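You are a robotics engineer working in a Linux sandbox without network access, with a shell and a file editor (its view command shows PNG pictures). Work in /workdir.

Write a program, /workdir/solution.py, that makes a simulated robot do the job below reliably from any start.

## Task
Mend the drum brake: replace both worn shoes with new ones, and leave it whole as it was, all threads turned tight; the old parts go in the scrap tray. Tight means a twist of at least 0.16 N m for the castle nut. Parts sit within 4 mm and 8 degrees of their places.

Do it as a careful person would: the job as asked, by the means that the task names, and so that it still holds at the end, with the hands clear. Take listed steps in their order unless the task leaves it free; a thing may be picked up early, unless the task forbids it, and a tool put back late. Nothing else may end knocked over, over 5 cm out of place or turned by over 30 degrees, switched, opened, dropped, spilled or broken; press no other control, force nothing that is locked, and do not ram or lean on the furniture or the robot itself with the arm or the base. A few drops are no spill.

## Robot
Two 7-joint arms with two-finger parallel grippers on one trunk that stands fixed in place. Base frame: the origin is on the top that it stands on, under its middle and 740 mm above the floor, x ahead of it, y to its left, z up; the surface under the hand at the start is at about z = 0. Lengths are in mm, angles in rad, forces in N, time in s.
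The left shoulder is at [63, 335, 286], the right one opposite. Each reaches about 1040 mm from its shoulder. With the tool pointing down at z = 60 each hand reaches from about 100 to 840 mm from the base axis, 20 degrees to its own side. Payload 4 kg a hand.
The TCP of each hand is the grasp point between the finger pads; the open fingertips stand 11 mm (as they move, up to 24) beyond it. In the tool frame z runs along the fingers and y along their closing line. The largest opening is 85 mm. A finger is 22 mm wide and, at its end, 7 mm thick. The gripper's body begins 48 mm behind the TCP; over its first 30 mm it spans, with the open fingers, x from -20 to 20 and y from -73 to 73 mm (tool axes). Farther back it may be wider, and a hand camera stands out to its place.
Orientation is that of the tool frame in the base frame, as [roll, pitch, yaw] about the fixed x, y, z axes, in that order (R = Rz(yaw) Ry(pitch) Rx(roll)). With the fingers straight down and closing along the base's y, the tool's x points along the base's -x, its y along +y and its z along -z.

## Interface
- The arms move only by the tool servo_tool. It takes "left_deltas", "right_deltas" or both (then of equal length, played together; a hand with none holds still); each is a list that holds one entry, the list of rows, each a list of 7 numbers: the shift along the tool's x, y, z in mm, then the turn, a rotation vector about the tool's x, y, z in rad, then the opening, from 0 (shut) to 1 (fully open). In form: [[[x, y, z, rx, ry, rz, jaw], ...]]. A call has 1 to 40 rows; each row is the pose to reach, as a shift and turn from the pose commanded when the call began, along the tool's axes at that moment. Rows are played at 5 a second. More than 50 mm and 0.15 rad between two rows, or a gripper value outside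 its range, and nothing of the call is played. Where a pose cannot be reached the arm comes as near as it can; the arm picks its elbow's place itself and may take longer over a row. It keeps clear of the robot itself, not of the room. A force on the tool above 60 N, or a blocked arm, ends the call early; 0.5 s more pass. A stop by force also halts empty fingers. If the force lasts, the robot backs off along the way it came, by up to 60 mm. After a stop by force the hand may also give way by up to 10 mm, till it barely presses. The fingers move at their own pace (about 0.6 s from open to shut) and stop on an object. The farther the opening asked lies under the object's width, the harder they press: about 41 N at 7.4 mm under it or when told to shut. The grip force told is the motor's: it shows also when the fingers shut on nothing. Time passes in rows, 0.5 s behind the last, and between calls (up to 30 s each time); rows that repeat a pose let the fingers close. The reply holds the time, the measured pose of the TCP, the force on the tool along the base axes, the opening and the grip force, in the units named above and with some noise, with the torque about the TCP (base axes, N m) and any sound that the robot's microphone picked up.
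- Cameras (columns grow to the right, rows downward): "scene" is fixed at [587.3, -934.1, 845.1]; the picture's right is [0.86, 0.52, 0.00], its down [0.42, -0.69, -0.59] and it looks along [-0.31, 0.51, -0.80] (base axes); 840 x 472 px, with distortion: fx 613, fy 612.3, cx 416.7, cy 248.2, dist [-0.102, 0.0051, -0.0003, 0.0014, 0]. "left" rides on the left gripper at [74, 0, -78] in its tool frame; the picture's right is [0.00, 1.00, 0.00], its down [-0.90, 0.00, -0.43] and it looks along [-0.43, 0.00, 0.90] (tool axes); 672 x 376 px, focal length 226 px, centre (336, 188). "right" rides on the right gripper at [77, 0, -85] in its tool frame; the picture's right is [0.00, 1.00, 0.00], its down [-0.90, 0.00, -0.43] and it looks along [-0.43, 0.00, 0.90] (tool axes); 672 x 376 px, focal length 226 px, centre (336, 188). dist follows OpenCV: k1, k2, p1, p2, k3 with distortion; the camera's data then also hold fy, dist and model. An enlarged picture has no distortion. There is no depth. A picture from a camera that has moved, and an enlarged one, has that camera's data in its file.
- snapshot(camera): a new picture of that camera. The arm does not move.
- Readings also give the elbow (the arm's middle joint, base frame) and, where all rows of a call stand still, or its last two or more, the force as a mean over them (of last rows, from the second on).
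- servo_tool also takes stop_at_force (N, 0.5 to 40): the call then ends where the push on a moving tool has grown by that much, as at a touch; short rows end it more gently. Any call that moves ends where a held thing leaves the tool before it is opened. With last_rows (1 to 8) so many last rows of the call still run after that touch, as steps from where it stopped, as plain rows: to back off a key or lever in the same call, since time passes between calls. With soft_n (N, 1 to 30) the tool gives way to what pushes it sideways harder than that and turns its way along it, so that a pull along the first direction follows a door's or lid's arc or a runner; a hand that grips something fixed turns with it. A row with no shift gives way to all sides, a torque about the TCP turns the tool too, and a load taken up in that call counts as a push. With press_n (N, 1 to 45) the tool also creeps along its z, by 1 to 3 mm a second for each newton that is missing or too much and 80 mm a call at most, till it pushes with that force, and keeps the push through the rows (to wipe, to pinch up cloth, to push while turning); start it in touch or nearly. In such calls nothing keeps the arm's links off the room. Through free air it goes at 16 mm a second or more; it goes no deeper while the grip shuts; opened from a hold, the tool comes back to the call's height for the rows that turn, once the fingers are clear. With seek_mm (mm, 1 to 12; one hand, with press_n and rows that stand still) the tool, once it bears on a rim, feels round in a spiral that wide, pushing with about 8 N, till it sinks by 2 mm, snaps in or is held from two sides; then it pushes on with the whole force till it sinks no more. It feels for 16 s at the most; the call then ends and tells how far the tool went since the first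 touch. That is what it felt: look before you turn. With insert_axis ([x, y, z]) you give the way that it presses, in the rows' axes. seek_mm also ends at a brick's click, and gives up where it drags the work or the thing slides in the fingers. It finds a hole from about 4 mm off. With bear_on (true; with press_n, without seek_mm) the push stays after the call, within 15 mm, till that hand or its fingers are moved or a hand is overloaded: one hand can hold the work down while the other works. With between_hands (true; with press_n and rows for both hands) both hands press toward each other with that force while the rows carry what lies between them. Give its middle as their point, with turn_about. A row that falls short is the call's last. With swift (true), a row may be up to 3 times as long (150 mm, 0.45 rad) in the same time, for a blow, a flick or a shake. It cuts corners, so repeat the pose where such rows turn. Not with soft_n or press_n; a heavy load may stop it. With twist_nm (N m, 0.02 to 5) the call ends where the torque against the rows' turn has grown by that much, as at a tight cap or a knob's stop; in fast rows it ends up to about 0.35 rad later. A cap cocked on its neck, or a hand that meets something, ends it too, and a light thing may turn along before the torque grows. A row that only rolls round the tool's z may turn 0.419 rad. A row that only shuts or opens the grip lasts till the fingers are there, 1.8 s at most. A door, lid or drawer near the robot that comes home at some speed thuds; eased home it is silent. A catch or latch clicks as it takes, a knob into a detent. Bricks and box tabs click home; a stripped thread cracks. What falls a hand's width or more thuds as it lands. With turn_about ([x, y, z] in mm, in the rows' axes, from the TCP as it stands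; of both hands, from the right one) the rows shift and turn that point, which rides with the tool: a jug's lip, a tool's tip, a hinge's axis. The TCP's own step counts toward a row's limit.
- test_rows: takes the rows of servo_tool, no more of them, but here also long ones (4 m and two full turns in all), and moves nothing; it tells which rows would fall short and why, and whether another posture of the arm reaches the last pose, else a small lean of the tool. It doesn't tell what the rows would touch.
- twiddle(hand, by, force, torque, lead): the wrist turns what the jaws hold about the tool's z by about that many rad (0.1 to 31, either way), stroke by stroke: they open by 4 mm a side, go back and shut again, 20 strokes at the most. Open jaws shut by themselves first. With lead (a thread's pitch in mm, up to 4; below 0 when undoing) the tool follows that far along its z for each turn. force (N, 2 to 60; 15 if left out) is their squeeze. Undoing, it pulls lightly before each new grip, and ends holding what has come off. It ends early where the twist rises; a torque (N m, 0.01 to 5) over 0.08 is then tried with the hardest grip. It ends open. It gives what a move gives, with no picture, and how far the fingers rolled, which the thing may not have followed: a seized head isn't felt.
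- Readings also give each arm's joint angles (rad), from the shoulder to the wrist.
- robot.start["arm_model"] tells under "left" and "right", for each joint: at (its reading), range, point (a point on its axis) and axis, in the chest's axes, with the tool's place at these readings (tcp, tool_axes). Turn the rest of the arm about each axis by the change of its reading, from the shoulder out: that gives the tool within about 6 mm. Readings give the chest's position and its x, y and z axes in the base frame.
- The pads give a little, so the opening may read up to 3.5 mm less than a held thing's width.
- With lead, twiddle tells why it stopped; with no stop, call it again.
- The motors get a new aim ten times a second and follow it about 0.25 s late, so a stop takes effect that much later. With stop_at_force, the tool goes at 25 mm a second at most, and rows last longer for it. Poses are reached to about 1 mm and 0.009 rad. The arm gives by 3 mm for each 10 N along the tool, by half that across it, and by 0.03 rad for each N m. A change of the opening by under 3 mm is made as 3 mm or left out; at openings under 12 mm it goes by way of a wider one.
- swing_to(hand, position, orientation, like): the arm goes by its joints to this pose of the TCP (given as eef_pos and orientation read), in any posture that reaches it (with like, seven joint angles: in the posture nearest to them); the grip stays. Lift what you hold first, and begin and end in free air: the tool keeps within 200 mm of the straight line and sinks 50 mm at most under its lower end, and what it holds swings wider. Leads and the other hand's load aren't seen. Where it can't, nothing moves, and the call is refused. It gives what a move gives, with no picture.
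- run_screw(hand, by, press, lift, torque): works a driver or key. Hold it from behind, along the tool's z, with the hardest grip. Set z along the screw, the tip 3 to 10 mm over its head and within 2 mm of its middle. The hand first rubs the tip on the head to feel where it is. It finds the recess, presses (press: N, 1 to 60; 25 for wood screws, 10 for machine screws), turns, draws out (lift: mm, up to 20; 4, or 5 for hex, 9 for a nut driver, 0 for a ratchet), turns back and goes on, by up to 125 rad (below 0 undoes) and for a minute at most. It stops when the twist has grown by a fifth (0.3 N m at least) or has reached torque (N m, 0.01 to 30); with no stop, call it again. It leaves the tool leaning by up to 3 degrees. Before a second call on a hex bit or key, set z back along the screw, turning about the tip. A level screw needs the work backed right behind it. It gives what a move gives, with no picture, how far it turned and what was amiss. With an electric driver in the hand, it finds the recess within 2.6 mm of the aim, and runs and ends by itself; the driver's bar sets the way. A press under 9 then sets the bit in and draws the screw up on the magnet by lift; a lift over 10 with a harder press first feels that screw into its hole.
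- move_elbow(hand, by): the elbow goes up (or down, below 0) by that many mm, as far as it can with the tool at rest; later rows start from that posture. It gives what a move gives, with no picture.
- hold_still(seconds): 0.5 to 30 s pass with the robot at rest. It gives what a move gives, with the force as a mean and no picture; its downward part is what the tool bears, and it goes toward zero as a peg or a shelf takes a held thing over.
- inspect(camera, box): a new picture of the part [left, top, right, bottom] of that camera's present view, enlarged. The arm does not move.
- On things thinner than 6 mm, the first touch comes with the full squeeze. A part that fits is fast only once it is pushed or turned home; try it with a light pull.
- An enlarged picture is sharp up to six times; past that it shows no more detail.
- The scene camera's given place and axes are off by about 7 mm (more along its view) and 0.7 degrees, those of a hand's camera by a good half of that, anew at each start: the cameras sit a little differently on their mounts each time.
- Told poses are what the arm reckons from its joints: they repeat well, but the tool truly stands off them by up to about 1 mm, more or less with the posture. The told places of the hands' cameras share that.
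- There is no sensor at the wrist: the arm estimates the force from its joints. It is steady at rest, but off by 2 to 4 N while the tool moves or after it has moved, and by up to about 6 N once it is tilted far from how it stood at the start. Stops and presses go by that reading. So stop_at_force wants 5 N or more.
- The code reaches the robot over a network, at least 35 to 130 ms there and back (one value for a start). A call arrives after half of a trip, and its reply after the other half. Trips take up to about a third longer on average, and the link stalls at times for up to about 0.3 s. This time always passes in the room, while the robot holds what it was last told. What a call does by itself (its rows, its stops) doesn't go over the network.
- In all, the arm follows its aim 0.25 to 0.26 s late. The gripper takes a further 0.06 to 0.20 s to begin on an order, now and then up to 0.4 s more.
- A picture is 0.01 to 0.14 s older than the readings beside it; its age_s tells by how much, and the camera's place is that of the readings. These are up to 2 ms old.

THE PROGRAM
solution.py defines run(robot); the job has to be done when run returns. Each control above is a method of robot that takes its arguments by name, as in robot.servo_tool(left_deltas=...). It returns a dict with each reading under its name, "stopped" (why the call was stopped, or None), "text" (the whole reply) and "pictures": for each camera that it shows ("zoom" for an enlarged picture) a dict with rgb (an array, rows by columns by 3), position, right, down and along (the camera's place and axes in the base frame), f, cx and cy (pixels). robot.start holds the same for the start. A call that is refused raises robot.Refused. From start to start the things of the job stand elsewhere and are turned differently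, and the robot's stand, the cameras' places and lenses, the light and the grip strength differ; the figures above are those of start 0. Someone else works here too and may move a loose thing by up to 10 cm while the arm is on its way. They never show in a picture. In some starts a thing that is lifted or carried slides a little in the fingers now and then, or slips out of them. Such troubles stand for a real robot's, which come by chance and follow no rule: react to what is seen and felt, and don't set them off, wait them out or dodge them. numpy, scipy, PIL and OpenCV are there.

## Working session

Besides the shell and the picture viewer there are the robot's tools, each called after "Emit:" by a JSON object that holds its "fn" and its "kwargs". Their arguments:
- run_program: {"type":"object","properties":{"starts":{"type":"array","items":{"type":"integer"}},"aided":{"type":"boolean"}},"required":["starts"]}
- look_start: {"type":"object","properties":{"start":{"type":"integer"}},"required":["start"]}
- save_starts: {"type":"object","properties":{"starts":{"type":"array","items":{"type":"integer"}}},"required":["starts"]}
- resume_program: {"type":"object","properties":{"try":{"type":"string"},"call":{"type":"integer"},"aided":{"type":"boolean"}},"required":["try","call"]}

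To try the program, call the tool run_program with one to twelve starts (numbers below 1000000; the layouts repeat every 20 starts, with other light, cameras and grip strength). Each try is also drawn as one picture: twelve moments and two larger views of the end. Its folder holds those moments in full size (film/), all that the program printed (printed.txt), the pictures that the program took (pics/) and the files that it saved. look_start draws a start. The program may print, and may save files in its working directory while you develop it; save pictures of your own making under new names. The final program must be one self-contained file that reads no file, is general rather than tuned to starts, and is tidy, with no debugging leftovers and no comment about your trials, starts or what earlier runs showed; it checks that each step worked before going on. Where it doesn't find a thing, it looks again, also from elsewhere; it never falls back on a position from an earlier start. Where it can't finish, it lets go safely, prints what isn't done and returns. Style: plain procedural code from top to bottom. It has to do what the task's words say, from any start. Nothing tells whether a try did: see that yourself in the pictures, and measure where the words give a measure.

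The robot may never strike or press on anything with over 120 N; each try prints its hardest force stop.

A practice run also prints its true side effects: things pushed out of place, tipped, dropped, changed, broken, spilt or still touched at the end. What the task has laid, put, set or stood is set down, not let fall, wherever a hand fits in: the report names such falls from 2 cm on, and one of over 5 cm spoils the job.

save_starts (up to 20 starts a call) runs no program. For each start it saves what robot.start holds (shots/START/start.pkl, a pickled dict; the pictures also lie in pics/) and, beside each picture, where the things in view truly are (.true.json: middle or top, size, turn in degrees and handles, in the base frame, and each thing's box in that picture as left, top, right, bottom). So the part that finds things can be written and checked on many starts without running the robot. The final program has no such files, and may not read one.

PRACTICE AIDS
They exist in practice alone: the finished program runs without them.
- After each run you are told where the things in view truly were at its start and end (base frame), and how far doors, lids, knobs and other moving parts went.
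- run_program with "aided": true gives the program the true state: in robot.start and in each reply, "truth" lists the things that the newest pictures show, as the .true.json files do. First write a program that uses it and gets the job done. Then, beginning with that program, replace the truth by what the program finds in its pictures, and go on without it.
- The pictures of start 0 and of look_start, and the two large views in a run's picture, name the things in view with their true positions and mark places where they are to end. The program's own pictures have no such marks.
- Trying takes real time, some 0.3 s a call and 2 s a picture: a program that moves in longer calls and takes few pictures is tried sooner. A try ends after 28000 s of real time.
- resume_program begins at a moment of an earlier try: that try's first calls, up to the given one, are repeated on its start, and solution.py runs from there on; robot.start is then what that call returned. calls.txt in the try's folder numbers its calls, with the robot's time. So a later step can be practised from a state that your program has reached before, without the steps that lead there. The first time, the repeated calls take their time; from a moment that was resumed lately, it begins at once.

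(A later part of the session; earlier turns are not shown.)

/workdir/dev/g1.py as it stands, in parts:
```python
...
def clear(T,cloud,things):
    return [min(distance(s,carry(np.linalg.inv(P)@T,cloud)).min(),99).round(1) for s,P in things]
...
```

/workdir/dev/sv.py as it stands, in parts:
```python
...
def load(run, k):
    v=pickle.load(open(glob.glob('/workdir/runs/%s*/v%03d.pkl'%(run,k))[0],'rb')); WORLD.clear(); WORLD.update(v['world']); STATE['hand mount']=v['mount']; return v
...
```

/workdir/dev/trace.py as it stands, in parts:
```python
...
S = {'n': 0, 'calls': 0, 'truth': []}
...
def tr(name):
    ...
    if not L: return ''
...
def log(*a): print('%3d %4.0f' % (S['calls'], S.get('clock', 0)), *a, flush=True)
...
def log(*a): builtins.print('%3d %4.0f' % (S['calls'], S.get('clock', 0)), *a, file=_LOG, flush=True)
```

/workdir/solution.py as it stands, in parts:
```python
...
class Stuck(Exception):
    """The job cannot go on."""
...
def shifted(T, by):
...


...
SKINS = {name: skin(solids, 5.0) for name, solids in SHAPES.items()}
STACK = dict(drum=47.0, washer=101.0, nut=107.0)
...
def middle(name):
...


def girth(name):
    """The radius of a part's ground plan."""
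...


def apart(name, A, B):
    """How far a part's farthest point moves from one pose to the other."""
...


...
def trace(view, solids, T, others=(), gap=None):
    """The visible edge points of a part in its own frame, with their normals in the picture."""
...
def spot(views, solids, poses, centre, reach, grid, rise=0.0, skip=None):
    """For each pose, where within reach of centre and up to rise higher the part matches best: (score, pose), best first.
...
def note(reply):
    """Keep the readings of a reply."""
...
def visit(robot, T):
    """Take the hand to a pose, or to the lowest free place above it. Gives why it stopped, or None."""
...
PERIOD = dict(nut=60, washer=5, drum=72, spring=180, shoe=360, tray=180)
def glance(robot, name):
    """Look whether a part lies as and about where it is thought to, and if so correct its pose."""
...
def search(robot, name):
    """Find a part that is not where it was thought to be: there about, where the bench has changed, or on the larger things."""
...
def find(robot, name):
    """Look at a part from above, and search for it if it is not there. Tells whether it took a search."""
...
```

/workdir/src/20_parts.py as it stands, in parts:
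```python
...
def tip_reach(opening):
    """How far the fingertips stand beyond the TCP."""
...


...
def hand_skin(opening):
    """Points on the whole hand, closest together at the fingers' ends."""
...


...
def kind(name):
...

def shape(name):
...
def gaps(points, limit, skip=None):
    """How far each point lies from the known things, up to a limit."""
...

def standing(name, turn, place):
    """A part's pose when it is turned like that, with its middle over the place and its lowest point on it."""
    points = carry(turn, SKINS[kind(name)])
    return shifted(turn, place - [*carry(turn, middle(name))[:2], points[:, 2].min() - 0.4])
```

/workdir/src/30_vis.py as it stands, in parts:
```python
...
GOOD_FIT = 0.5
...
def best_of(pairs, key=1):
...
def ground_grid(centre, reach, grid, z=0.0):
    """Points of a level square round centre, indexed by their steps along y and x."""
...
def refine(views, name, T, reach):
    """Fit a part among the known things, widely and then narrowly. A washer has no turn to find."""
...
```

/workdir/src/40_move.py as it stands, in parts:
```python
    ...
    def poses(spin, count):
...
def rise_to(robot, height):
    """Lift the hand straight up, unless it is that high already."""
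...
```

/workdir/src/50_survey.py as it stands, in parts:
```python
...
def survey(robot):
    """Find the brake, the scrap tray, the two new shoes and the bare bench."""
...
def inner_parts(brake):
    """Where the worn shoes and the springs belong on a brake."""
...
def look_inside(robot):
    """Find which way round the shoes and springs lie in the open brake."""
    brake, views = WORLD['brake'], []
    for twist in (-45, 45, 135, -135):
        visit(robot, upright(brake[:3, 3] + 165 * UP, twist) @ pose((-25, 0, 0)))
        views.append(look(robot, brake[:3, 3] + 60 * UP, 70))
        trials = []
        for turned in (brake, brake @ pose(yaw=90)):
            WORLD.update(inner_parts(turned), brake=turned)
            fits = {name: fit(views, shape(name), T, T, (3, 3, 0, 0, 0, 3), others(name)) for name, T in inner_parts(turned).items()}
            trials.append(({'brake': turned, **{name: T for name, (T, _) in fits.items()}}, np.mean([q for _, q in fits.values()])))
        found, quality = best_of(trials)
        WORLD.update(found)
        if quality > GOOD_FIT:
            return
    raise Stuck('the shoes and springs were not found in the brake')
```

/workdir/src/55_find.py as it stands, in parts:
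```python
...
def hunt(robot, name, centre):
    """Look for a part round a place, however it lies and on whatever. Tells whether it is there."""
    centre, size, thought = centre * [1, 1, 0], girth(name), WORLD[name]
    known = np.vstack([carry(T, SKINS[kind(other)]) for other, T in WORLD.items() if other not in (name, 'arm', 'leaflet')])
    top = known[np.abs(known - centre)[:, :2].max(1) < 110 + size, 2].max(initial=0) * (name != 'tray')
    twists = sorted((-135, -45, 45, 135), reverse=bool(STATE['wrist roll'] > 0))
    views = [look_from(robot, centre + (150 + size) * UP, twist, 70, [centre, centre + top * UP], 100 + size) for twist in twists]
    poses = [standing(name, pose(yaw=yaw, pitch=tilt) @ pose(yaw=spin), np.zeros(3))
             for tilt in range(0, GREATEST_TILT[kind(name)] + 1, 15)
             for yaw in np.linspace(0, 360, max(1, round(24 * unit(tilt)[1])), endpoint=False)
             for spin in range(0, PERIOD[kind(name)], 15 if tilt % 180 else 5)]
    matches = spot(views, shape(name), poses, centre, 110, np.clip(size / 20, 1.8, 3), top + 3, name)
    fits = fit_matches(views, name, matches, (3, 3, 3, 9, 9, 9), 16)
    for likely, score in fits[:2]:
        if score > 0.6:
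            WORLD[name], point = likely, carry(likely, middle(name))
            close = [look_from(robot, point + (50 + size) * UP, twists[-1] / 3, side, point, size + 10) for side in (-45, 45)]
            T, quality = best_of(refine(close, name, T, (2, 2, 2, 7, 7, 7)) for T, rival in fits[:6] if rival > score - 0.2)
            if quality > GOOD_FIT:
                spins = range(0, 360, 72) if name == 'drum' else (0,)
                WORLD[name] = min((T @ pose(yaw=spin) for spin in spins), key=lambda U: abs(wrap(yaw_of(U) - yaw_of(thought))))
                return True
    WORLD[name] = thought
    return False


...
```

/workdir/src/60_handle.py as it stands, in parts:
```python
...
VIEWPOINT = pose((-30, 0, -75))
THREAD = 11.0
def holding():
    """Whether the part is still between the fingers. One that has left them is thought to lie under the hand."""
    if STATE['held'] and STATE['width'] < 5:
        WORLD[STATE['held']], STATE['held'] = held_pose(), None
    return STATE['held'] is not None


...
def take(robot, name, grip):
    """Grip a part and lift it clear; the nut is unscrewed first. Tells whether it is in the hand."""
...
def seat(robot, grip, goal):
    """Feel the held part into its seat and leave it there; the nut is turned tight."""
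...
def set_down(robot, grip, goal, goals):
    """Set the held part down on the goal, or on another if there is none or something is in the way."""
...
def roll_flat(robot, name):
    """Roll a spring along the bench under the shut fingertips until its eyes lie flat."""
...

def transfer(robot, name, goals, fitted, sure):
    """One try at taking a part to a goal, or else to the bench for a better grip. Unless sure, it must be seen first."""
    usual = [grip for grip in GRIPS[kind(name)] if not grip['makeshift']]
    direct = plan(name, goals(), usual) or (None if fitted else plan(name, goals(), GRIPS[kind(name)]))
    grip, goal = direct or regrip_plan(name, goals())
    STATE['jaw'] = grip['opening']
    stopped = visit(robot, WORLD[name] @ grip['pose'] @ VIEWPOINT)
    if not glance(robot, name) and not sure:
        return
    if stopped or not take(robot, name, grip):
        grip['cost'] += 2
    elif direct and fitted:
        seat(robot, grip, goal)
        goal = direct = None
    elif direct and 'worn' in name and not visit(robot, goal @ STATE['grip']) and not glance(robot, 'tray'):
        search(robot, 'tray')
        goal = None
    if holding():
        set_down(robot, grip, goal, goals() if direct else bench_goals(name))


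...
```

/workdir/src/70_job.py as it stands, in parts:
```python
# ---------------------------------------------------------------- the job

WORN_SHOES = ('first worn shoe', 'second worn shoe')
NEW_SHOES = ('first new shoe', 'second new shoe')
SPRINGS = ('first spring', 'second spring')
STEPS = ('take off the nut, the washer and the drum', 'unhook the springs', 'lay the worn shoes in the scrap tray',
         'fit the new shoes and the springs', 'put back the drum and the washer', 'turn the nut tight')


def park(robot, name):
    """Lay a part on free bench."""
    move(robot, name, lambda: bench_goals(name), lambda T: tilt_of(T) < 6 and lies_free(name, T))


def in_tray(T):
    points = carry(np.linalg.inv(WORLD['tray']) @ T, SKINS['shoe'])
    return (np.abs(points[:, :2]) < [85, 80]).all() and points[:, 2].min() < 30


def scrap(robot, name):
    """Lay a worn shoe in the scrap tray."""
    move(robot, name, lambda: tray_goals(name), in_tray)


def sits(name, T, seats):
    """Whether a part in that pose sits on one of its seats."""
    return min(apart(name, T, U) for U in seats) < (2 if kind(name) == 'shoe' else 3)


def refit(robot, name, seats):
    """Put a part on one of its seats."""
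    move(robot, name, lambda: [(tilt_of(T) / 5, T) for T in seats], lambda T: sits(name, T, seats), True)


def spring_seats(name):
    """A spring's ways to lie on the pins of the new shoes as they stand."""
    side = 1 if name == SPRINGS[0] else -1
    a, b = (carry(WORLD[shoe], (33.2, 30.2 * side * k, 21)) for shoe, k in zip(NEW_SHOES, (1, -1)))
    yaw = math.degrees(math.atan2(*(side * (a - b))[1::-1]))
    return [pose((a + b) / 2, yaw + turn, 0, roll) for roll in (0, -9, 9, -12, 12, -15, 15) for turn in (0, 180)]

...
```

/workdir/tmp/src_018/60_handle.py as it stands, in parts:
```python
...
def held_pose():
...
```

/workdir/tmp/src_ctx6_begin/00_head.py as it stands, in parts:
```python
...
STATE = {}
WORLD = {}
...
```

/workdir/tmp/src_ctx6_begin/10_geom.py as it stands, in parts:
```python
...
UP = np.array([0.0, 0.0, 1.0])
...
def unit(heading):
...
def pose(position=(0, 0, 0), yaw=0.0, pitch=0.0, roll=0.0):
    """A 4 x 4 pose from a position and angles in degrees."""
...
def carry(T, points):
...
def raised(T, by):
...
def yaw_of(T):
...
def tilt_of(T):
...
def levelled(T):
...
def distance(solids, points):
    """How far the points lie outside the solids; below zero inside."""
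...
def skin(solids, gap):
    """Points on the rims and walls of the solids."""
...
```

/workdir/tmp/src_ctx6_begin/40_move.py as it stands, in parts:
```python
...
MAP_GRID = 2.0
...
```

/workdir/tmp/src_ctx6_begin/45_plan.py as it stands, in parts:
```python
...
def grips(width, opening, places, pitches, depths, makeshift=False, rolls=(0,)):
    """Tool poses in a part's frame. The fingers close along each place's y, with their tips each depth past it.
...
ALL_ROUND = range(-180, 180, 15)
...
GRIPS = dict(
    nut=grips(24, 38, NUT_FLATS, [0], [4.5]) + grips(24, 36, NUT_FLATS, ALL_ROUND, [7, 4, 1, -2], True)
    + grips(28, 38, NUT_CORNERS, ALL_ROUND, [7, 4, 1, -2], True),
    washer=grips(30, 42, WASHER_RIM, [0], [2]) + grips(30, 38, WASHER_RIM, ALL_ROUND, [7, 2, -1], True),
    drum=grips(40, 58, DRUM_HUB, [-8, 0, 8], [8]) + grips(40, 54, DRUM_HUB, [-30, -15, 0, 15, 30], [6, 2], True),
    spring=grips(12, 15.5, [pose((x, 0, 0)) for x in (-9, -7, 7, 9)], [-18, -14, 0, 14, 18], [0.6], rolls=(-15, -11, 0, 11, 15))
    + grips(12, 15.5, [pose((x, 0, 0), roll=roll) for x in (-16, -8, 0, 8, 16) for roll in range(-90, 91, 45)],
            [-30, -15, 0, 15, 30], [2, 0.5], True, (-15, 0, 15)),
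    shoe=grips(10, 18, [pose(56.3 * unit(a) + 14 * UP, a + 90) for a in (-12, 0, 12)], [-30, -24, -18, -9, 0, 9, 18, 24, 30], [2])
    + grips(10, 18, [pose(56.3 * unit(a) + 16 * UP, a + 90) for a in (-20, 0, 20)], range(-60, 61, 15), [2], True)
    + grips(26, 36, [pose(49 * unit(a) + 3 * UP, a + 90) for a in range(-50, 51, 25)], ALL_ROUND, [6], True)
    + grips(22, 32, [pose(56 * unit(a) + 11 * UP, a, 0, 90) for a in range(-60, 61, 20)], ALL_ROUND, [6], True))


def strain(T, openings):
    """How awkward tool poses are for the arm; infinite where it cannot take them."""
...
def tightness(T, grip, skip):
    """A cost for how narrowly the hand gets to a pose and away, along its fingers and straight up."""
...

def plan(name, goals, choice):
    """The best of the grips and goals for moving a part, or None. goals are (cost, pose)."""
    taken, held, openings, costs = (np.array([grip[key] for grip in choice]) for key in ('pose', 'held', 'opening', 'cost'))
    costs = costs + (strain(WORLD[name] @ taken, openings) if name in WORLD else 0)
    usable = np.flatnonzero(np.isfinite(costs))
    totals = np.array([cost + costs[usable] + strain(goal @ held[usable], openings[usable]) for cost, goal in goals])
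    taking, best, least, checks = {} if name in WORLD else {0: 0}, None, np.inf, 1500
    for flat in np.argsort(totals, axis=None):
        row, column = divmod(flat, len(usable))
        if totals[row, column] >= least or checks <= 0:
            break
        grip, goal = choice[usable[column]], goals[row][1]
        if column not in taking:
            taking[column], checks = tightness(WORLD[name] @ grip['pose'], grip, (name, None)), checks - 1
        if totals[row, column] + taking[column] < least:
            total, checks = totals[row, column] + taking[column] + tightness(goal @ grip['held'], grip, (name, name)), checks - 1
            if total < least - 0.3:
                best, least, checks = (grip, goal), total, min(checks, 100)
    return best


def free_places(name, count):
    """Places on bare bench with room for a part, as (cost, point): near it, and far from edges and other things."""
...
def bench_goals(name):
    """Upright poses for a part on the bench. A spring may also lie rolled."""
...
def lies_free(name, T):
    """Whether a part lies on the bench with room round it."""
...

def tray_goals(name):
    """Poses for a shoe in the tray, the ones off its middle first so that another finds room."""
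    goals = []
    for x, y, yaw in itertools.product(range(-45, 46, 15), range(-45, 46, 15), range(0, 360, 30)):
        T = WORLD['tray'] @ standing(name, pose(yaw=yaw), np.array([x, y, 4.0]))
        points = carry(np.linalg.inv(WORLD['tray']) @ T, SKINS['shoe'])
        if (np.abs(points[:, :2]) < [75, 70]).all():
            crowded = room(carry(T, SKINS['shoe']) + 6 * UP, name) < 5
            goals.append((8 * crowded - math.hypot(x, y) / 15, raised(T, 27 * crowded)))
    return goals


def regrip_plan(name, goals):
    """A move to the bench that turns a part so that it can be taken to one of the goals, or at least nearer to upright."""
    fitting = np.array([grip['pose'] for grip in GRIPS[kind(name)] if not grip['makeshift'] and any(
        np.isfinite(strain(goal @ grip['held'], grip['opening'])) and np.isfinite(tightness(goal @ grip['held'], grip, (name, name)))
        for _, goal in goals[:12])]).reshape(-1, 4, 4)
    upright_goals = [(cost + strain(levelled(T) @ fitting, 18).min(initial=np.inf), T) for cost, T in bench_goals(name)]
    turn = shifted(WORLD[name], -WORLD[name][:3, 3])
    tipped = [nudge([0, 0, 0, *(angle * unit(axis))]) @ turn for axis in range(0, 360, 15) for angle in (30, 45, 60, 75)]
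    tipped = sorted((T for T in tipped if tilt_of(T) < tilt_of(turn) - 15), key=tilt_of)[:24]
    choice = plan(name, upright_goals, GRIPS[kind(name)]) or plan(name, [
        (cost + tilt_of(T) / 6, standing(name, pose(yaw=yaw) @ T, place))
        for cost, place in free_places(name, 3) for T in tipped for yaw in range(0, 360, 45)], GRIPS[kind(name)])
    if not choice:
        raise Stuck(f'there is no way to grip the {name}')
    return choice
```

```bash
cd /workdir; python3 - <<'E'
def sub(f, a, b):
    s=open(f).read(); assert s.count(a)==1, (f, a, s.count(a)); open(f,'w').write(s.replace(a,b))
f='src/45_plan.py'
sub(f,"""    + grips(12, 15.5, [pose((x, 0, 0), roll=roll) for x in (-16, -8, 0, 8, 16) for roll in range(-90, 91, 45)],
            [-30, -15, 0, 15, 30], [2, 0.5], True, (-15, 0, 15)),
""","""    + grips(12, 15.5, [pose((x, 0, 0), roll=roll) for x in (-16, -8, 0, 8, 16) for roll in range(-90, 91, 45)],
            [-30, -22, -15, 0, 15, 22, 30], [2, 0.5], True, range(-20, 21, 10))
    + grips(12, 15.5, [pose((x, 0, 0), roll=roll) for x in (-24, -21, 21, 24) for roll in range(-90, 91, 45)],
            [-14, -7, 0, 7, 14], [2, 0.5], True, range(-20, 21, 10)),
""")
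sub(f,"""for a in (-20, 0, 20)], range(-60, 61, 15), [2], True)
    + grips(26, 36, [pose(49 * unit(a) + 3 * UP, a + 90) for a in range(-50, 51, 25)], ALL_ROUND, [6], True)
    + grips(22, 32, [pose(56 * unit(a) + 11 * UP, a, 0, 90) for a in range(-60, 61, 20)], ALL_ROUND, [6], True))
""","""for a in range(-20, 21, 10)], range(-70, 71, 10), [2], True)
    + grips(26, 36, [pose(49 * unit(a) + 3 * UP, a + 90) for a in range(-50, 51, 10)], ALL_ROUND, [6, 1], True)
    + grips(22, 32, [pose(56 * unit(a) + 11 * UP, a, 0, 90) for a in range(-60, 61, 10)], ALL_ROUND, [6, 1], True))
""")
sub(f,'''def plan(name, goals, choice):''','''def blocked(poses, openings):
    """A quick test of many tool poses: which put some point of the open hand inside a thing."""
    free = np.ones(len(poses), bool)
    for opening, every in itertools.product(np.unique(openings), (101, 19)):
        rows = np.flatnonzero(free & (openings == opening))
        points = hand_skin(opening)[::every] @ poses[rows, :3, :3].transpose(0, 2, 1) + poses[rows, None, :3, 3]
        free[rows] = gaps(points, 1).min(1) > 0.2
    return ~free


def plan(name, goals, choice):''')
sub(f,"""    costs = costs + (strain(WORLD[name] @ taken, openings) if name in WORLD else 0)
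    usable = np.flatnonzero(np.isfinite(costs))
""","""    usable = np.arange(len(choice))
    if name in WORLD:
        costs = costs + strain(WORLD[name] @ taken, openings)
        usable = usable[np.isfinite(costs)]
        usable = usable[~blocked(WORLD[name] @ taken[usable], openings[usable])]
""")
f='src/20_parts.py'
sub(f,'''def standing(name, turn, place):''','''def grounded(name, T):
    """The pose moved up or down a little, to where the part just touches what lies under it."""
    shifts = np.arange(-3, 3.1, 0.25)
    points = carry(T, skin(shape(name), 2.5)) + shifts[:, None, None] * UP
    overlap = -np.minimum(gaps(points, 1, name), points[..., 2] - 0.4).min(1).clip(max=0)
    best = (overlap + 0.3 * shifts).argmin()
    return raised(T, shifts[best]) if best else T


def standing(name, turn, place):''')
f='src/55_find.py'
sub(f,"""            if quality > GOOD_FIT:
                spins""","""            level, if_level = refine(close, name, grounded(name, levelled(T)), (2, 2, 0, 0, 0, 3))
            if tilt_of(T) < 20 and if_level > quality - 0.08:
                T = level
            if quality > GOOD_FIT:
                T = grounded(name, T)
                spins""")
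E
cat > dev/x3.py <<'E'
from sv import *
def say(T): return '%s y%.0f t%.0f' % (T[:3, 3].round(1), yaw_of(T), tilt_of(T))
def state(run):
    f=sorted(glob.glob('/workdir/runs/%s*/s[0-9]*.pkl'%run))[0]; St=pickle.load(open(f,'rb'))[1]
    W=pickle.load(open(f,'rb'))[0]
    STATE.update({k:St[k] for k in ('inland','heights')}); STATE['kept for the drum']=[]; STATE['map']=ground_grid(W['brake'][:3,3],480,MAP_GRID)
if __name__=='__main__':
    print(len(hand_skin(15.5)),{k:len(v) for k,v in GRIPS.items()})
    for run,name,k in (('023_start42','first spring',25),('023_start44','second spring',34),('023_start54','drum',67)):
        state(run); close=[load(run,k),load(run,k+1)]
        if name=='drum': WORLD[name]=pose((528.2,-493.3,8.2),43); WORLD[name]=best_of(refine(close,name,WORLD[name]@pose(yaw=a,pitch=7)@pose(yaw=-a),(3,3,3,7,7,7)) for a in range(0,360,60))[0]
        T,q=refine(close,name,WORLD[name],(2,2,2,7,7,7)); L,ql=refine(close,name,grounded(name,levelled(T)),(2,2,0,0,0,3))
        print(name,say(T),round(q,2),'level',say(L),round(ql,2),'grounded',say(grounded(name,T)))
        WORLD[name]=grounded(name,L if ql>q-0.08 else T)
        t0=time.time(); r=plan(name,bench_goals(name),GRIPS[kind(name)]); print('%.1fs'%(time.time()-t0))
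        if r:
            g,goal=r; print(g['held'][:3,3].round(1),g['pose'][:3,2].round(2),say(goal),tightness(WORLD[name]@g['pose'],g,(name,None)))
E
python3 dev/x3.py
```

```text
4222 {'nut': 1158, 'washer': 1752, 'drum': 312, 'spring': 5700, 'shoe': 2508}
first spring [ 292.8 -415.1   52.5] y157 t4 0.76 level [ 292.4 -415.    51.3] y157 t0 0.6 grounded [ 292.8 -415.1   52. ] y157 t4
0.9s
second spring [ 317.9 -374.7   67.5] y136 t3 0.68 level [ 317.5 -374.9   65.7] y136 t0 0.59 grounded [ 317.9 -374.7   66. ] y136 t3
3.8s
[-7.   0.  23.9] [ 0.    0.26 -0.97] [ 489.1 -395.9    5.8] y180 t0 3.3675719987207784
drum [ 528.4 -493.5    9.1] y43 t7 0.89 level [ 528.1 -495.1    6.4] y43 t0 0.26 grounded [ 528.4 -493.5    8.4] y43 t7
0.6s
[ 0.  -0.  60.6] [-0.  0. -1.] [ 595.6 -551.1   -0.1] y30 t0 0.13368560806334848
```

```bash
cd /workdir; cat > dev/x4.py <<'E'
from x3 import *
run,name,k='023_start42','first spring',25
state(run); close=[load(run,k),load(run,k+1)]
WORLD[name]=pose((292.6,-415,51.6),157)
print(carry(np.linalg.inv(WORLD[name]),WORLD['brake'][:3,3]).round(1))
G=GRIPS['spring']; P=np.array([WORLD[name]@g['pose'] for g in G]); ok=np.isfinite(strain(P,15.5))
H=hand_skin(15.5)
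res=[]
for i in np.flatnonzero(ok):
    pts=carry(P[i],H[::3]); g=gaps(pts,3); res.append((g.min(),i))
res.sort(reverse=True)
for c,i in res[:14]:
    pts=carry(P[i],H); W=dict(WORLD); out=[]
    for n in W:
        d=distance(shape(n),carry(np.linalg.inv(W[n]),pts))
        if d.min()<1.5: out.append((n,round(d.min(),1),H[d.argmin()].round(0).tolist()))
    g=G[i]; tip=carry(g['held'],(0,0,tip_reach(12)))
    print('tip',tip.round(1),'z',g['pose'][:3,2].round(2),'heldz',g['held'][:3,2].round(2),out,tightness(P[i],g,(name,None)))
E
python3 dev/x4.py
```

```text
[  3.2 -19.2 -51.6]
tip [-21.    0.   -0.5] z [ 0.    0.34 -0.94] heldz [ 0.  0. -1.] [('brake', np.float64(-0.0), [-19.0, 8.0, -45.0]), ('second worn shoe', np.float64(-1.6), [11.0, -8.0, 24.0])] inf
tip [-21.    0.4  -0.4] z [ 0.    0.42 -0.91] heldz [ 0.    0.71 -0.71] [('brake', np.float64(-0.6), [-19.0, 11.0, -42.0]), ('second worn shoe', np.float64(-1.7), [11.0, -8.0, 24.0])] inf
tip [-20.9   0.   -0.5] z [ 0.12  0.34 -0.93] heldz [ 0.12  0.   -0.99] [('brake', np.float64(-0.3), [11.0, -15.0, 24.0]), ('second worn shoe', np.float64(-1.7), [11.0, -8.0, 23.0])] inf
tip [23.9  0.4 -0.4] z [-0.12  0.42 -0.9 ] heldz [-0.12  0.7  -0.7 ] [('brake', np.float64(-1.4), [11.0, 15.0, 24.0])] inf
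tip [-21.   0.  -2.] z [ 0.    0.34 -0.94] heldz [ 0.  0. -1.] [('brake', np.float64(-0.5), [-19.0, 8.0, -50.0]), ('second worn shoe', np.float64(-1.8), [11.0, -8.0, 24.0])] inf
tip [-15.8   0.   -0.5] z [ 0.37  0.16 -0.91] heldz [ 0.37  0.   -0.93] [('brake', np.float64(-1.0), [-11.0, -15.0, 24.0]), ('second worn shoe', np.float64(-2.7), [-1.0, 21.0, 18.0])] inf
tip [23.9  0.4 -0.4] z [-0.12  0.42 -0.9 ] heldz [-0.12  0.7  -0.7 ] [('brake', np.float64(-1.4), [-11.0, -15.0, 24.0])] inf
tip [-20.9   0.4  -0.4] z [ 0.12  0.42 -0.9 ] heldz [ 0.12  0.7  -0.7 ] [('brake', np.float64(-1.4), [11.0, -15.0, 24.0]), ('second worn shoe', np.float64(-1.8), [11.0, -8.0, 23.0]), ('second spring', np.float64(1.3), [8.0, -22.0, -4.0])] inf
tip [24.  0. -2.] z [ 0.   -0.17 -0.98] heldz [ 0.  0. -1.] [('brake', np.float64(-1.8), [-8.0, 21.0, 18.0]), ('first worn shoe', np.float64(-1.8), [-6.0, 15.0, 21.0])] inf
tip [-20.9   0.3  -0.3] z [ 0.24  0.41 -0.88] heldz [ 0.24  0.69 -0.69] [('brake', np.float64(-1.9), [9.0, -15.0, 24.0]), ('second worn shoe', np.float64(-1.6), [11.0, -8.0, 23.0]), ('second spring', np.float64(-0.1), [8.0, -22.0, -6.0])] inf
tip [-20.9   0.   -0.5] z [ 0.24  0.33 -0.91] heldz [ 0.24  0.   -0.97] [('brake', np.float64(-1.5), [11.0, -15.0, 24.0]), ('second worn shoe', np.float64(-1.7), [11.0, -8.0, 23.0]), ('second spring', np.float64(0.6), [8.0, -22.0, -4.0])] inf
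tip [-23.9   0.3  -0.3] z [ 0.24  0.41 -0.88] heldz [ 0.24  0.69 -0.69] [('brake', np.float64(-1.9), [9.0, -15.0, 24.0]), ('second worn shoe', np.float64(-2.1), [11.0, -15.0, 18.0]), ('second spring', np.float64(-0.6), [6.0, -22.0, -4.0])] inf
tip [-21.    1.4  -1.4] z [ 0.    0.42 -0.91] heldz [ 0.    0.71 -0.71] [('brake', np.float64(-1.5), [1.0, -15.0, 24.0]), ('second worn shoe', np.float64(-1.8), [11.0, -8.0, 23.0])] inf
tip [-24.    1.4  -1.4] z [ 0.    0.42 -0.91] heldz [ 0.    0.71 -0.71] [('brake', np.float64(-1.5), [1.0, -15.0, 24.0]), ('second worn shoe', np.float64(-2.4), [11.0, -8.0, 23.0])] inf
```

```bash
cd /workdir; python3 - <<'E'
def sub(f, a, b):
    s=open(f).read(); assert s.count(a)==1, (f, a, s.count(a)); open(f,'w').write(s.replace(a,b))
f='src/45_plan.py'
sub(f,"""    choice = plan(name, upright_goals, GRIPS[kind(name)]) or plan(name, [""","""    return plan(name, upright_goals, GRIPS[kind(name)]) or plan(name, [""")
sub(f,"""    if not choice:
        raise Stuck(f'there is no way to grip the {name}')
    return choice
""","")
sub(f,"""    taken, held, openings, costs =""","""    if not goals:
        return None
    taken, held, openings, costs =""")
f='src/50_survey.py'
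sub(f,"""            trials.append(({'brake': turned, **{name: T for name, (T, _) in fits.items()}}, np.mean([q for _, q in fits.values()])))
""","""            good = {name: T for name, (T, quality) in fits.items() if quality > GOOD_FIT}
            trials.append(({'brake': turned, **inner_parts(turned), **good}, np.mean([q for _, q in fits.values()])))
""")
f='src/60_handle.py'
sub(f,"""        WORLD[STATE['held']], STATE['held'] = held_pose(), None
    return STATE['held'] is not None""","""        WORLD[STATE['held']], STATE['held'], STATE['slipped'] = held_pose(), None, True
    return STATE['held'] is not None""")
s=open(f).read(); i=s.index('def transfer(')
s=s[:i]+'''def choose(name, goals, fitted):
    """A grip, a pose to take the part to, and whether that is one of the goals or only on the way to a better grip."""
    usual = [grip for grip in GRIPS[kind(name)] if not grip['makeshift']]
    direct = plan(name, goals, usual) or (None if fitted else plan(name, goals, GRIPS[kind(name)]))
    choice = direct or regrip_plan(name, goals)
    return choice and (*choice, bool(direct))


def transfer(robot, name, goals, fitted, sure):
    """One try at taking a part to a goal. Unless sure, it must be seen first. Tells whether there was a grip to try."""
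    choice = choose(name, goals(), fitted)
    if not choice:
        return False
    grip, goal, direct = choice
    STATE['jaw'] = grip['opening']
    stopped = visit(robot, WORLD[name] @ grip['pose'] @ VIEWPOINT)
    if not glance(robot, name) and not sure:
        return True
    if stopped or not take(robot, name, grip):
        grip['cost'] += 2
    elif direct and fitted:
        seat(robot, grip, goal)
        goal = direct = None
    elif direct and in_tray(goal) and not visit(robot, goal @ STATE['grip']) and not glance(robot, 'tray'):
        search(robot, 'tray')
        goal = None
    if holding():
        set_down(robot, grip, goal, goals() if direct else bench_goals(name))
    return True


def make_way(robot, name):
    """Move aside a spring, or else a shoe, that keeps the hand from a part."""
    here = carry(WORLD[name], middle(name))
    near = sorted((kind(other) != 'spring', np.linalg.norm(carry(T, middle(other)) - here), other)
                  for other, T in WORLD.items() if other != name and kind(other) in ('spring', 'shoe'))
    for _, far, other in near:
        if far < 100 and transfer(robot, other, lambda: bench_goals(other), False, False):
            return find(robot, other)
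    raise Stuck(f'there is no way to grip the {name}')


def move(robot, name, goals, arrived, fitted=False):
    """Bring a part to one of the poses that goals() gives, until a look shows that it has arrived."""
    searched, tries = False, 0
    while not arrived(WORLD[name]):
        if tries == 14:
            raise Stuck(f'the {name} could not be brought to its place')
        if kind(name) == 'spring' and tilt_of(WORLD[name]) > 20 and lies_free(name, WORLD[name]):
            roll_flat(robot, name)
        elif not transfer(robot, name, goals, fitted, searched):
            make_way(robot, name)
        searched, tries = find(robot, name), tries + 1


'''
open(f,'w').write(s)
f='src/45_plan.py'
sub(f,'''def tray_goals(name):''','''def in_tray(T):
    """Whether a shoe in that pose lies in the tray."""
    points = carry(np.linalg.inv(WORLD['tray']) @ T, SKINS['shoe'])
    return (np.abs(points[:, :2]) < [85, 80]).all() and points[:, 2].min() < 33


def tray_goals(name):''')
open('src/70_job.py','w').write('''# ---------------------------------------------------------------- the job

WORN_SHOES = ('first worn shoe', 'second worn shoe')
NEW_SHOES = ('first new shoe', 'second new shoe')
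SPRINGS = ('first spring', 'second spring')
STEPS = ('take off the nut, the washer and the drum', 'unhook the springs', 'lay the worn shoes in the scrap tray',
         'fit the new shoes, the springs and the drum', 'put back the washer', 'turn the nut tight')


def park(robot, name):
    """Lay a part on free bench."""
    move(robot, name, lambda: bench_goals(name), lambda T: tilt_of(T) < 6 and lies_free(name, T))


def scrap(robot, name):
    """Lay a worn shoe in the scrap tray."""
    move(robot, name, lambda: tray_goals(name), in_tray)


def seats(name):
    """The poses in which a part sits in the brake. A spring has them only while both new shoes sit."""
    if name not in SPRINGS:
        return [STATE['homes'][name]]
    if not all(map(sits, NEW_SHOES)):
        return []
    side = 1 if name == SPRINGS[0] else -1
    a, b = (carry(WORLD[shoe], (33.2, 30.2 * side * k, 21)) for shoe, k in zip(NEW_SHOES, (1, -1)))
    yaw = math.degrees(math.atan2(*(side * (a - b))[1::-1]))
    return [pose((a + b) / 2, yaw + turn, 0, roll) for roll in (0, -9, 9, -12, 12, -15, 15) for turn in (0, 180)]


def sits(name):
    return any(apart(name, WORLD[name], T) < (2 if kind(name) == 'shoe' else 3) for T in seats(name))


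def refit(robot, name, give_up=lambda: False):
    """Put a part on its seat."""
    move(robot, name, lambda: [(tilt_of(T) / 5, T) for T in seats(name)],
         lambda _: sits(name) or not seats(name) or give_up(), True)


def rebuild(robot):
    """Fit the new shoes and the springs, and when a last look shows all four in their places, the drum.

    A drum that slips may knock them off, so they are then looked at again.
    """
    for _ in range(6):
        park(robot, 'drum')
        for name in NEW_SHOES:
            if not sits(name):
                for spring in SPRINGS:
                    park(robot, spring)
                refit(robot, name)
        find(robot, NEW_SHOES[0])
        for name in SPRINGS:
            refit(robot, name)
        for name in SPRINGS + NEW_SHOES:
            find(robot, name)
        if all(map(sits, NEW_SHOES + SPRINGS)):
            STATE['slipped'] = False
            refit(robot, 'drum', lambda: STATE['slipped'])
            if sits('drum'):
                return
    raise Stuck('the new shoes, the springs and the drum do not stay in their places')


def mend(robot):
    """Do the steps in their order, and count each when a look has shown it done."""
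    survey(robot)
    homes = STATE['homes'] = {name: WORLD[name] for name in STACK}
    WORLD.update(inner_parts(WORLD['brake']))
    STATE['kept for the drum'] = [place for _, place in free_places('drum', 1)]
    for name in ('nut', 'washer', 'drum'):
        park(robot, name)
    STATE['kept for the drum'] = []
    STATE['steps done'] += 1

    look_inside(robot)
    homes.update({new: WORLD[worn] for new, worn in zip(NEW_SHOES, WORN_SHOES)})
    for name in SPRINGS:
        park(robot, name)
    STATE['steps done'] += 1

    for name in WORN_SHOES:
        scrap(robot, name)
    STATE['steps done'] += 1

    rebuild(robot)
    STATE['steps done'] += 1

    refit(robot, 'washer')
    STATE['steps done'] += 1

    move(robot, 'nut', lambda: [(0, raised(homes['nut'], THREAD))],
         lambda T: STATE['tight'] and np.linalg.norm(T[:3, 3] - homes['nut'][:3, 3]) < 3, True)
    for name in WORN_SHOES:
        scrap(robot, name)
    STATE['steps done'] += 1


def withdraw(robot):
    """Set down whatever the hand holds, and lift it clear."""
    if holding():
        width = round(STATE['width'])
        grip = dict(pose=STATE['grip'], held=STATE['grip'], width=width, opening=width + 8, cost=0)
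        set_down(robot, grip, None, bench_goals(STATE['held']))
    rise_to(robot, 250)


def run(robot):
    WORLD.clear()
    STATE.update({'hand mount': np.eye(4), 'held': None, 'jaw': 85.0, 'tight': False, 'kept for the drum': [], 'steps done': 0})
    note(robot.start)
    STATE['aim'] = STATE['tool']
    try:
        mend(robot)
        print('The brake is mended.')
    except (Stuck, robot.Refused) as trouble:
        print(f'Stopped: {trouble}. Not done: {"; ".join(STEPS[STATE["steps done"]:])}.')
    withdraw(robot)


''')
sub('src/60_handle.py',"elif direct and in_tray(goal) and not","elif 'worn' in name and in_tray(goal) and not")
E
cat > dev/drop.py <<'E'


# ---- drop harness (development only): opens the jaws in mid-carry, and repairs wrong hunts from the truth
import random
D = {'p': 0.55, 'done': set(), 'plan': None, 'path': 0.0, 'for': None}
_play = play
def play(robot, path, **options):
    name = STATE['held']
    if not name or STATE['jaw'] > 0:
        D['for'] = None
        return _play(robot, path, **options)
    if 'rng' not in D: D['rng'] = random.Random(int(abs(WORLD['brake'][0, 3]) * 1e4) + D.get('seed', 0))
    rng, centre = D['rng'], WORLD['brake'][:3, 3]
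    if D['for'] != name:
        inside = np.linalg.norm((carry(held_pose(), middle(name)) - centre)[:2]) < 70 and held_pose()[2, 3] > 40
        key = (name, STATE['steps done'] >= 3)
        D.update({'for': name, 'path': 0.0, 'plan': None})
        if key not in D['done'] and inside != key[1]:
            D['done'].add(key)
            if rng.random() < D['p']: D['plan'] = ('after', rng.uniform(30, 170)) if inside else ('within', rng.uniform(10, 170))
    if D['plan']:
        last = STATE['aim']
        for k, T in enumerate(path):
            D['path'] += np.linalg.norm(T[:3, 3] - last[:3, 3]); last = T
            if D['path'] > D['plan'][1] if D['plan'][0] == 'after' else np.linalg.norm((T[:3, 3] - centre)[:2]) < D['plan'][1] and D['path'] > 50:
                first = max(0, k - 8)
                if first and (stopped := _play(robot, path[:first], **options)): return stopped
                rows, width = [], STATE['width']
                for j, U in enumerate(path[first:k + 3] + [path[:k + 3][-1]] * 2):
                    step = np.linalg.inv(STATE['aim']) @ U
                    rows.append([*step[:3, 3].tolist(), *Rotation.from_matrix(step[:3, :3]).as_rotvec().tolist(), (width + 9) / 85 if first + j >= k else 0.0])
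                note(robot.servo_tool(right_deltas=[rows])); STATE['aim'] = STATE['tool']
                log('  DROP', name, D['plan'], say(held_pose()), 'rel', (carry(held_pose(), middle(name)) - centre).round(0)); D['plan'] = None
                _play(robot, [STATE['aim']])
                return 'the held thing left the tool'
    return _play(robot, path, **options)

def true_thing(robot, name):
    key = {'shoe': 'worn' if 'worn' in name else 'new'}.get(kind(name), kind(name))
    L = [t for t in S['truth'] + robot.snapshot(camera='scene').get('truth', []) if key in t['name'] and kind(name) in t['name'] and 'centre' in t and 'plate' not in t['name']]
    twins = [carry(T, middle(o)) for o, T in WORLD.items() if o != name and o.split()[1:] == name.split()[1:] and kind(o) == kind(name)]
    return max(L, key=lambda t: min([np.linalg.norm(c - t['centre']) for c in twins] + [99]), default=None)

_hunt, _look_from = hunt, look_from
def look_from(*a):
    v = _look_from(*a); D['views'].append(v); D['truths'] += S['truth']; return v
def hunt(robot, name, centre):
    D['views'], D['truths'] = [], []; first = S['n'] + 1; world = dict(WORLD)
    r = _hunt(robot, name, centre); S['truth'] = D['truths']; t = true_thing(robot, name)
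    pickle.dump(dict(name=name, centre=centre, first=first, last=S['n'], truth=t, world=world, result=r and WORLD[name]), open('h%03d.pkl' % first, 'wb'))
    if not t:
        log('  ** no truth for', name); return r
    tilt = tilt_of(WORLD[name]); off = np.linalg.norm(carry(WORLD[name], middle(name)) - t['centre'])
    inside = np.abs((t['centre'] - centre)[:2]).max() < 105
    good = r and off < 5 and (kind(name) == 'spring' or min(abs(tilt - t['tilt']), abs(180 - tilt - t['tilt']) if name == 'washer' else 99) < 12)
    log('  ** hunt', name, 'v%d' % first, 'OK' if good else 'WRONG' if r else 'MISSED' if inside else 'outside', t['centre'], t['yaw'], t['tilt'])
    if good or (not r and not inside): return r
    c, size = np.array(t['centre']), girth(name); WORLD[name] = world[name]
    views = [_look_from(robot, c + (70 + size) * UP, tw, 40, c, size + 15) for tw in (-135, -45, 45, 135)]
    tilts = range(0, 91, 15) if kind(name) == 'spring' else [min(t['tilt'], 180 - t['tilt']) if name == 'washer' else t['tilt']]
    poses = [pose(c, yaw, tl) @ pose(yaw=spin) @ pose(-middle(name)) for tl in tilts for yaw in (range(0, 360, 12) if 3 < tl < 177 else [0]) for spin in range(0, PERIOD[kind(name)], 12)]
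    poses = [shifted(T, -c * [1, 1, 0]) for T in poses]
    WORLD[name] = grounded(name, best_of(refine(views, name, T, (3, 3, 3, 9, 9, 9)) for _, T in spot(views, shape(name), poses, c, 3, 1.8, 0, name)[:8])[0])
    log('  ** repaired', say(WORLD[name]), tr(name))
    return True
E
cat src/*.py dev/trace.py dev/drop.py > solution.py; python3 -c "
import ast;ast.parse(open('solution.py').read())"; python3 - <<'E'
import sys; sys.path.insert(0,'/workdir/dev')
from sv import *
v=load('023_start44',50); print({t['name'] for t in v['truth']})
E
```

```text
{'leaflet', 'new brake shoe', 'worn shoe', 'castle nut', 'green return spring', 'brake drum', 'thick brass washer', 'scrap tray'}
```

Emit:
{"fn": "run_program", "kwargs": {"starts": [101,104,111,117,118,119], "aided": true}}

```text
start 101: the program ran to its end; ended at 1004 s after 270 calls; force stops 0; side effects: none; picture: runs/025_start101/film.png
truly, at the start (base frame, mm): new brake shoe middle [454.0, -645.0, 14.0], turned 134.0 degrees; new brake shoe middle [538.0, -549.0, 14.0], turned -129.0 degrees; brake drum middle [368.0, -467.0, 74.0], turned -45.0 degrees; thick brass washer middle [368.0, -467.0, 104.0], turned -45.0 degrees; castle nut middle [368.0, -467.0, 114.0], turned -45.0 degrees; scrap tray top [230.0, -209.0, 4.0], turned -45.0 degrees; leaflet middle [653.0, -310.0, 133.0], turned -60.0 degrees; scrap tray middle [230.0, -209.0, 18.0], turned -45.0 degrees
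truly, at the end (base frame, mm): new brake shoe middle [454.0, -645.0, 14.0], turned 134.0 degrees; green return spring middle [373.0, -514.0, 16.0], turned -23.0 degrees; new brake shoe middle [538.0, -549.0, 14.0], turned -129.0 degrees; green return spring middle [571.0, -671.0, 6.0], turned -60.0 degrees; brake drum middle [440.0, -311.0, 27.0], turned -24.0 degrees; thick brass washer middle [513.0, -419.0, 3.0], turned -30.0 degrees; castle nut middle [273.0, -564.0, 8.0], turned 90.0 degrees; worn shoe middle [513.0, -780.0, 14.0], turned 179.0 degrees; worn shoe middle [390.0, -71.0, 14.0], turned 150.0 degrees; scrap tray top [230.0, -209.0, 4.0], turned -45.0 degrees; leaflet middle [653.0, -310.0, 133.0], turned -60.0 degrees; cork friction disc middle [728.0, -735.0, 28.0], turned -22.0 degrees; cork friction disc middle [622.0, -841.0, 28.0], turned -36.0 degrees; scrap tray middle [230.0, -209.0, 18.0], turned -45.0 degrees
Stopped: there is no way to grip the first spring. Not done: unhook the springs; lay the worn shoes in the scrap tray; fit the new shoes, the springs and the drum; put back the washer; turn the nut tight.

start 104: the program ran to its end; ended at 415 s after 73 calls; force stops 0; side effects: none; picture: runs/025_start104/film.png
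truly, at the start (base frame, mm): new brake shoe middle [354.0, -598.0, 14.0], turned 43.0 degrees; new brake shoe middle [525.0, -620.0, 14.0], turned -36.0 degrees; brake drum middle [297.0, -396.0, 74.0], turned -45.0 degrees; thick brass washer middle [297.0, -396.0, 104.0], turned -45.0 degrees; castle nut middle [297.0, -396.0, 114.0], turned -45.0 degrees; leaflet middle [519.0, -265.0, 133.0], turned -26.0 degrees
truly, at the end (base frame, mm): new brake shoe middle [354.0, -598.0, 14.0], turned 43.0 degrees; new brake shoe middle [525.0, -620.0, 14.0], turned -36.0 degrees; brake drum middle [297.0, -396.0, 74.0], turned -45.0 degrees; thick brass washer middle [429.0, -448.0, 3.0], turned -48.0 degrees; castle nut middle [249.0, -541.0, 8.0], turned 90.0 degrees; scrap tray top [159.0, -138.0, 4.0], turned -45.0 degrees; leaflet middle [519.0, -265.0, 133.0], turned -26.0 degrees; cork friction disc middle [658.0, -665.0, 28.0], turned -22.0 degrees; cork friction disc middle [552.0, -771.0, 28.0], turned -36.0 degrees
Stopped: there is no way to grip the drum. Not done: take off the nut, the washer and the drum; unhook the springs; lay the worn shoes in the scrap tray; fit the new shoes, the springs and the drum; put back the washer; turn the nut tight.

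start 111: the program ran to its end; ended at 1185 s after 352 calls; force stops 0; side effects: none; picture: runs/025_start111/film.png
truly, at the start (base frame, mm): new brake shoe middle [375.0, -559.0, 14.0], turned 96.0 degrees; new brake shoe middle [411.0, -269.0, 14.0], turned -101.0 degrees; brake drum middle [262.0, -361.0, 74.0], turned -45.0 degrees; thick brass washer middle [262.0, -361.0, 104.0], turned -45.0 degrees; castle nut middle [262.0, -361.0, 114.0], turned -45.0 degrees; scrap tray top [124.0, -103.0, 4.0], turned -45.0 degrees; leaflet middle [535.0, -125.0, 133.0], turned -42.0 degrees
truly, at the end (base frame, mm): new brake shoe middle [375.0, -559.0, 14.0], turned 96.0 degrees; green return spring middle [265.0, -340.0, 54.0], turned -41.0 degrees; new brake shoe middle [411.0, -269.0, 14.0], turned -101.0 degrees; green return spring middle [283.0, -338.0, 66.0], turned -44.0 degrees; brake drum middle [454.0, -433.0, 27.0], turned -24.0 degrees; thick brass washer middle [275.0, -541.0, 3.0], turned -90.0 degrees; castle nut middle [335.0, -480.0, 8.0], turned 28.0 degrees; worn shoe middle [285.0, -383.0, 59.0], turned -46.0 degrees; worn shoe middle [237.0, -337.0, 59.0], turned 136.0 degrees; scrap tray top [124.0, -103.0, 4.0], turned -45.0 degrees; scrap tray middle [124.0, -103.0, 18.0], turned -45.0 degrees; leaflet middle [535.0, -125.0, 133.0], turned -42.0 degrees
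Stopped: the first spring could not be brought to its place. Not done: unhook the springs; lay the worn shoes in the scrap tray; fit the new shoes, the springs and the drum; put back the washer; turn the nut tight.

start 117: the program ran to its end; ended at 1084 s after 334 calls; force stops 1, the hardest at 60 N; side effects: none; picture: runs/025_start117/film.png
truly, at the start (base frame, mm): new brake shoe middle [353.0, -561.0, 14.0], turned 165.0 degrees; new brake shoe middle [492.0, -437.0, 14.0], turned -46.0 degrees; brake drum middle [297.0, -396.0, 74.0], turned -45.0 degrees; thick brass washer middle [297.0, -396.0, 104.0], turned -45.0 degrees; castle nut middle [297.0, -396.0, 114.0], turned -45.0 degrees; scrap tray top [159.0, -138.0, 4.0], turned -45.0 degrees; leaflet middle [443.0, -52.0, 133.0], turned -53.0 degrees; cork friction disc middle [658.0, -665.0, 28.0], turned -22.0 degrees; cork friction disc middle [552.0, -771.0, 28.0], turned -36.0 degrees
truly, at the end (base frame, mm): new brake shoe middle [353.0, -561.0, 14.0], turned 165.0 degrees; green return spring middle [334.0, -205.0, 6.0], turned 31.0 degrees; new brake shoe middle [492.0, -437.0, 14.0], turned -46.0 degrees; green return spring middle [307.0, -383.0, 51.0], turned -44.0 degrees; brake drum middle [490.0, -587.0, 27.0], turned -53.0 degrees; thick brass washer middle [442.0, -348.0, 3.0], turned -32.0 degrees; castle nut middle [381.0, -288.0, 8.0], turned -30.0 degrees; worn shoe middle [392.0, -498.0, 13.0], turned 52.0 degrees; worn shoe middle [275.0, -373.0, 59.0], turned 134.0 degrees; scrap tray top [159.0, -138.0, 4.0], turned -45.0 degrees; scrap tray middle [159.0, -138.0, 18.0], turned -45.0 degrees; leaflet middle [443.0, -52.0, 133.0],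 turned -53.0 degrees
Stopped: the second spring could not be brought to its place. Not done: unhook the springs; lay the worn shoes in the scrap tray; fit the new shoes, the springs and the drum; put back the washer; turn the nut tight.

start 118: the program ran to its end; ended at 946 s after 268 calls; force stops 0; side effects: none; picture: runs/025_start118/film.png
truly, at the start (base frame, mm): new brake shoe middle [209.0, -502.0, 14.0], turned 38.0 degrees; new brake shoe middle [482.0, -525.0, 14.0], turned -179.0 degrees; brake drum middle [297.0, -396.0, 74.0], turned -45.0 degrees; thick brass washer middle [297.0, -396.0, 104.0], turned -45.0 degrees; castle nut middle [297.0, -396.0, 114.0], turned -45.0 degrees; scrap tray top [159.0, -138.0, 4.0], turned -45.0 degrees; leaflet middle [465.0, -113.0, 133.0], turned -57.0 degrees; cork friction disc middle [658.0, -665.0, 28.0], turned -22.0 degrees; cork friction disc middle [552.0, -771.0, 28.0], turned -36.0 degrees
truly, at the end (base frame, mm): new brake shoe middle [596.0, -432.0, 14.0], turned 89.0 degrees; green return spring middle [224.0, -542.0, 6.0], turned -60.0 degrees; new brake shoe middle [482.0, -525.0, 14.0], turned -179.0 degrees; green return spring middle [315.0, -389.0, 52.0], turned -61.0 degrees; brake drum middle [346.0, -624.0, 27.0], turned -84.0 degrees; thick brass washer middle [393.0, -301.0, 3.0], turned -31.0 degrees; castle nut middle [393.0, -493.0, 8.0], turned 119.0 degrees; worn shoe middle [320.0, -419.0, 59.0], turned -45.0 degrees; worn shoe middle [429.0, -749.0, 14.0], turned 30.0 degrees; scrap tray top [159.0, -138.0, 4.0], turned -45.0 degrees; leaflet middle [465.0, -113.0, 133.0], turned -57.0 degrees; scrap tray middle [159.0, -138.0, 18.0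], turned -45.0 degrees
Stopped: there is no way to grip the second spring. Not done: unhook the springs; lay the worn shoes in the scrap tray; fit the new shoes, the springs and the drum; put back the washer; turn the nut tight.

start 119: the program ran to its end; ended at 1675 s after 479 calls; force stops 0; side effects: none; picture: runs/025_start119/film.png
truly, at the start (base frame, mm): new brake shoe middle [370.0, -529.0, 14.0], turned -66.0 degrees; new brake shoe middle [491.0, -589.0, 14.0], turned 100.0 degrees; brake drum middle [297.0, -396.0, 74.0], turned -45.0 degrees; thick brass washer middle [297.0, -396.0, 104.0], turned -45.0 degrees; castle nut middle [297.0, -396.0, 114.0], turned -45.0 degrees; scrap tray top [159.0, -138.0, 4.0], turned -45.0 degrees; leaflet middle [473.0, -290.0, 133.0], turned -49.0 degrees
truly, at the end (base frame, mm): new brake shoe middle [337.0, -544.0, 14.0], turned -67.0 degrees; green return spring middle [477.0, -708.0, 6.0], turned -30.0 degrees; new brake shoe middle [491.0, -589.0, 14.0], turned 100.0 degrees; green return spring middle [393.0, -421.0, 6.0], turned -135.0 degrees; brake drum middle [346.0, -648.0, 27.0], turned -84.0 degrees; thick brass washer middle [466.0, -517.0, 3.0], turned -62.0 degrees; castle nut middle [249.0, -551.0, 8.0], turned 90.0 degrees; worn shoe middle [320.0, -419.0, 59.0], turned -46.0 degrees; worn shoe middle [274.0, -372.0, 59.0], turned 135.0 degrees; scrap tray top [159.0, -138.0, 4.0], turned -45.0 degrees; leaflet middle [473.0, -290.0, 133.0], turned -49.0 degrees; scrap tray middle [159.0, -138.0, 18.0], turned -45.0 degrees
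Stopped: the second spring could not be brought to its place. Not done: unhook the springs; lay the worn shoes in the scrap tray; fit the new shoes, the springs and the drum; put back the washer; turn the nut tight.
```

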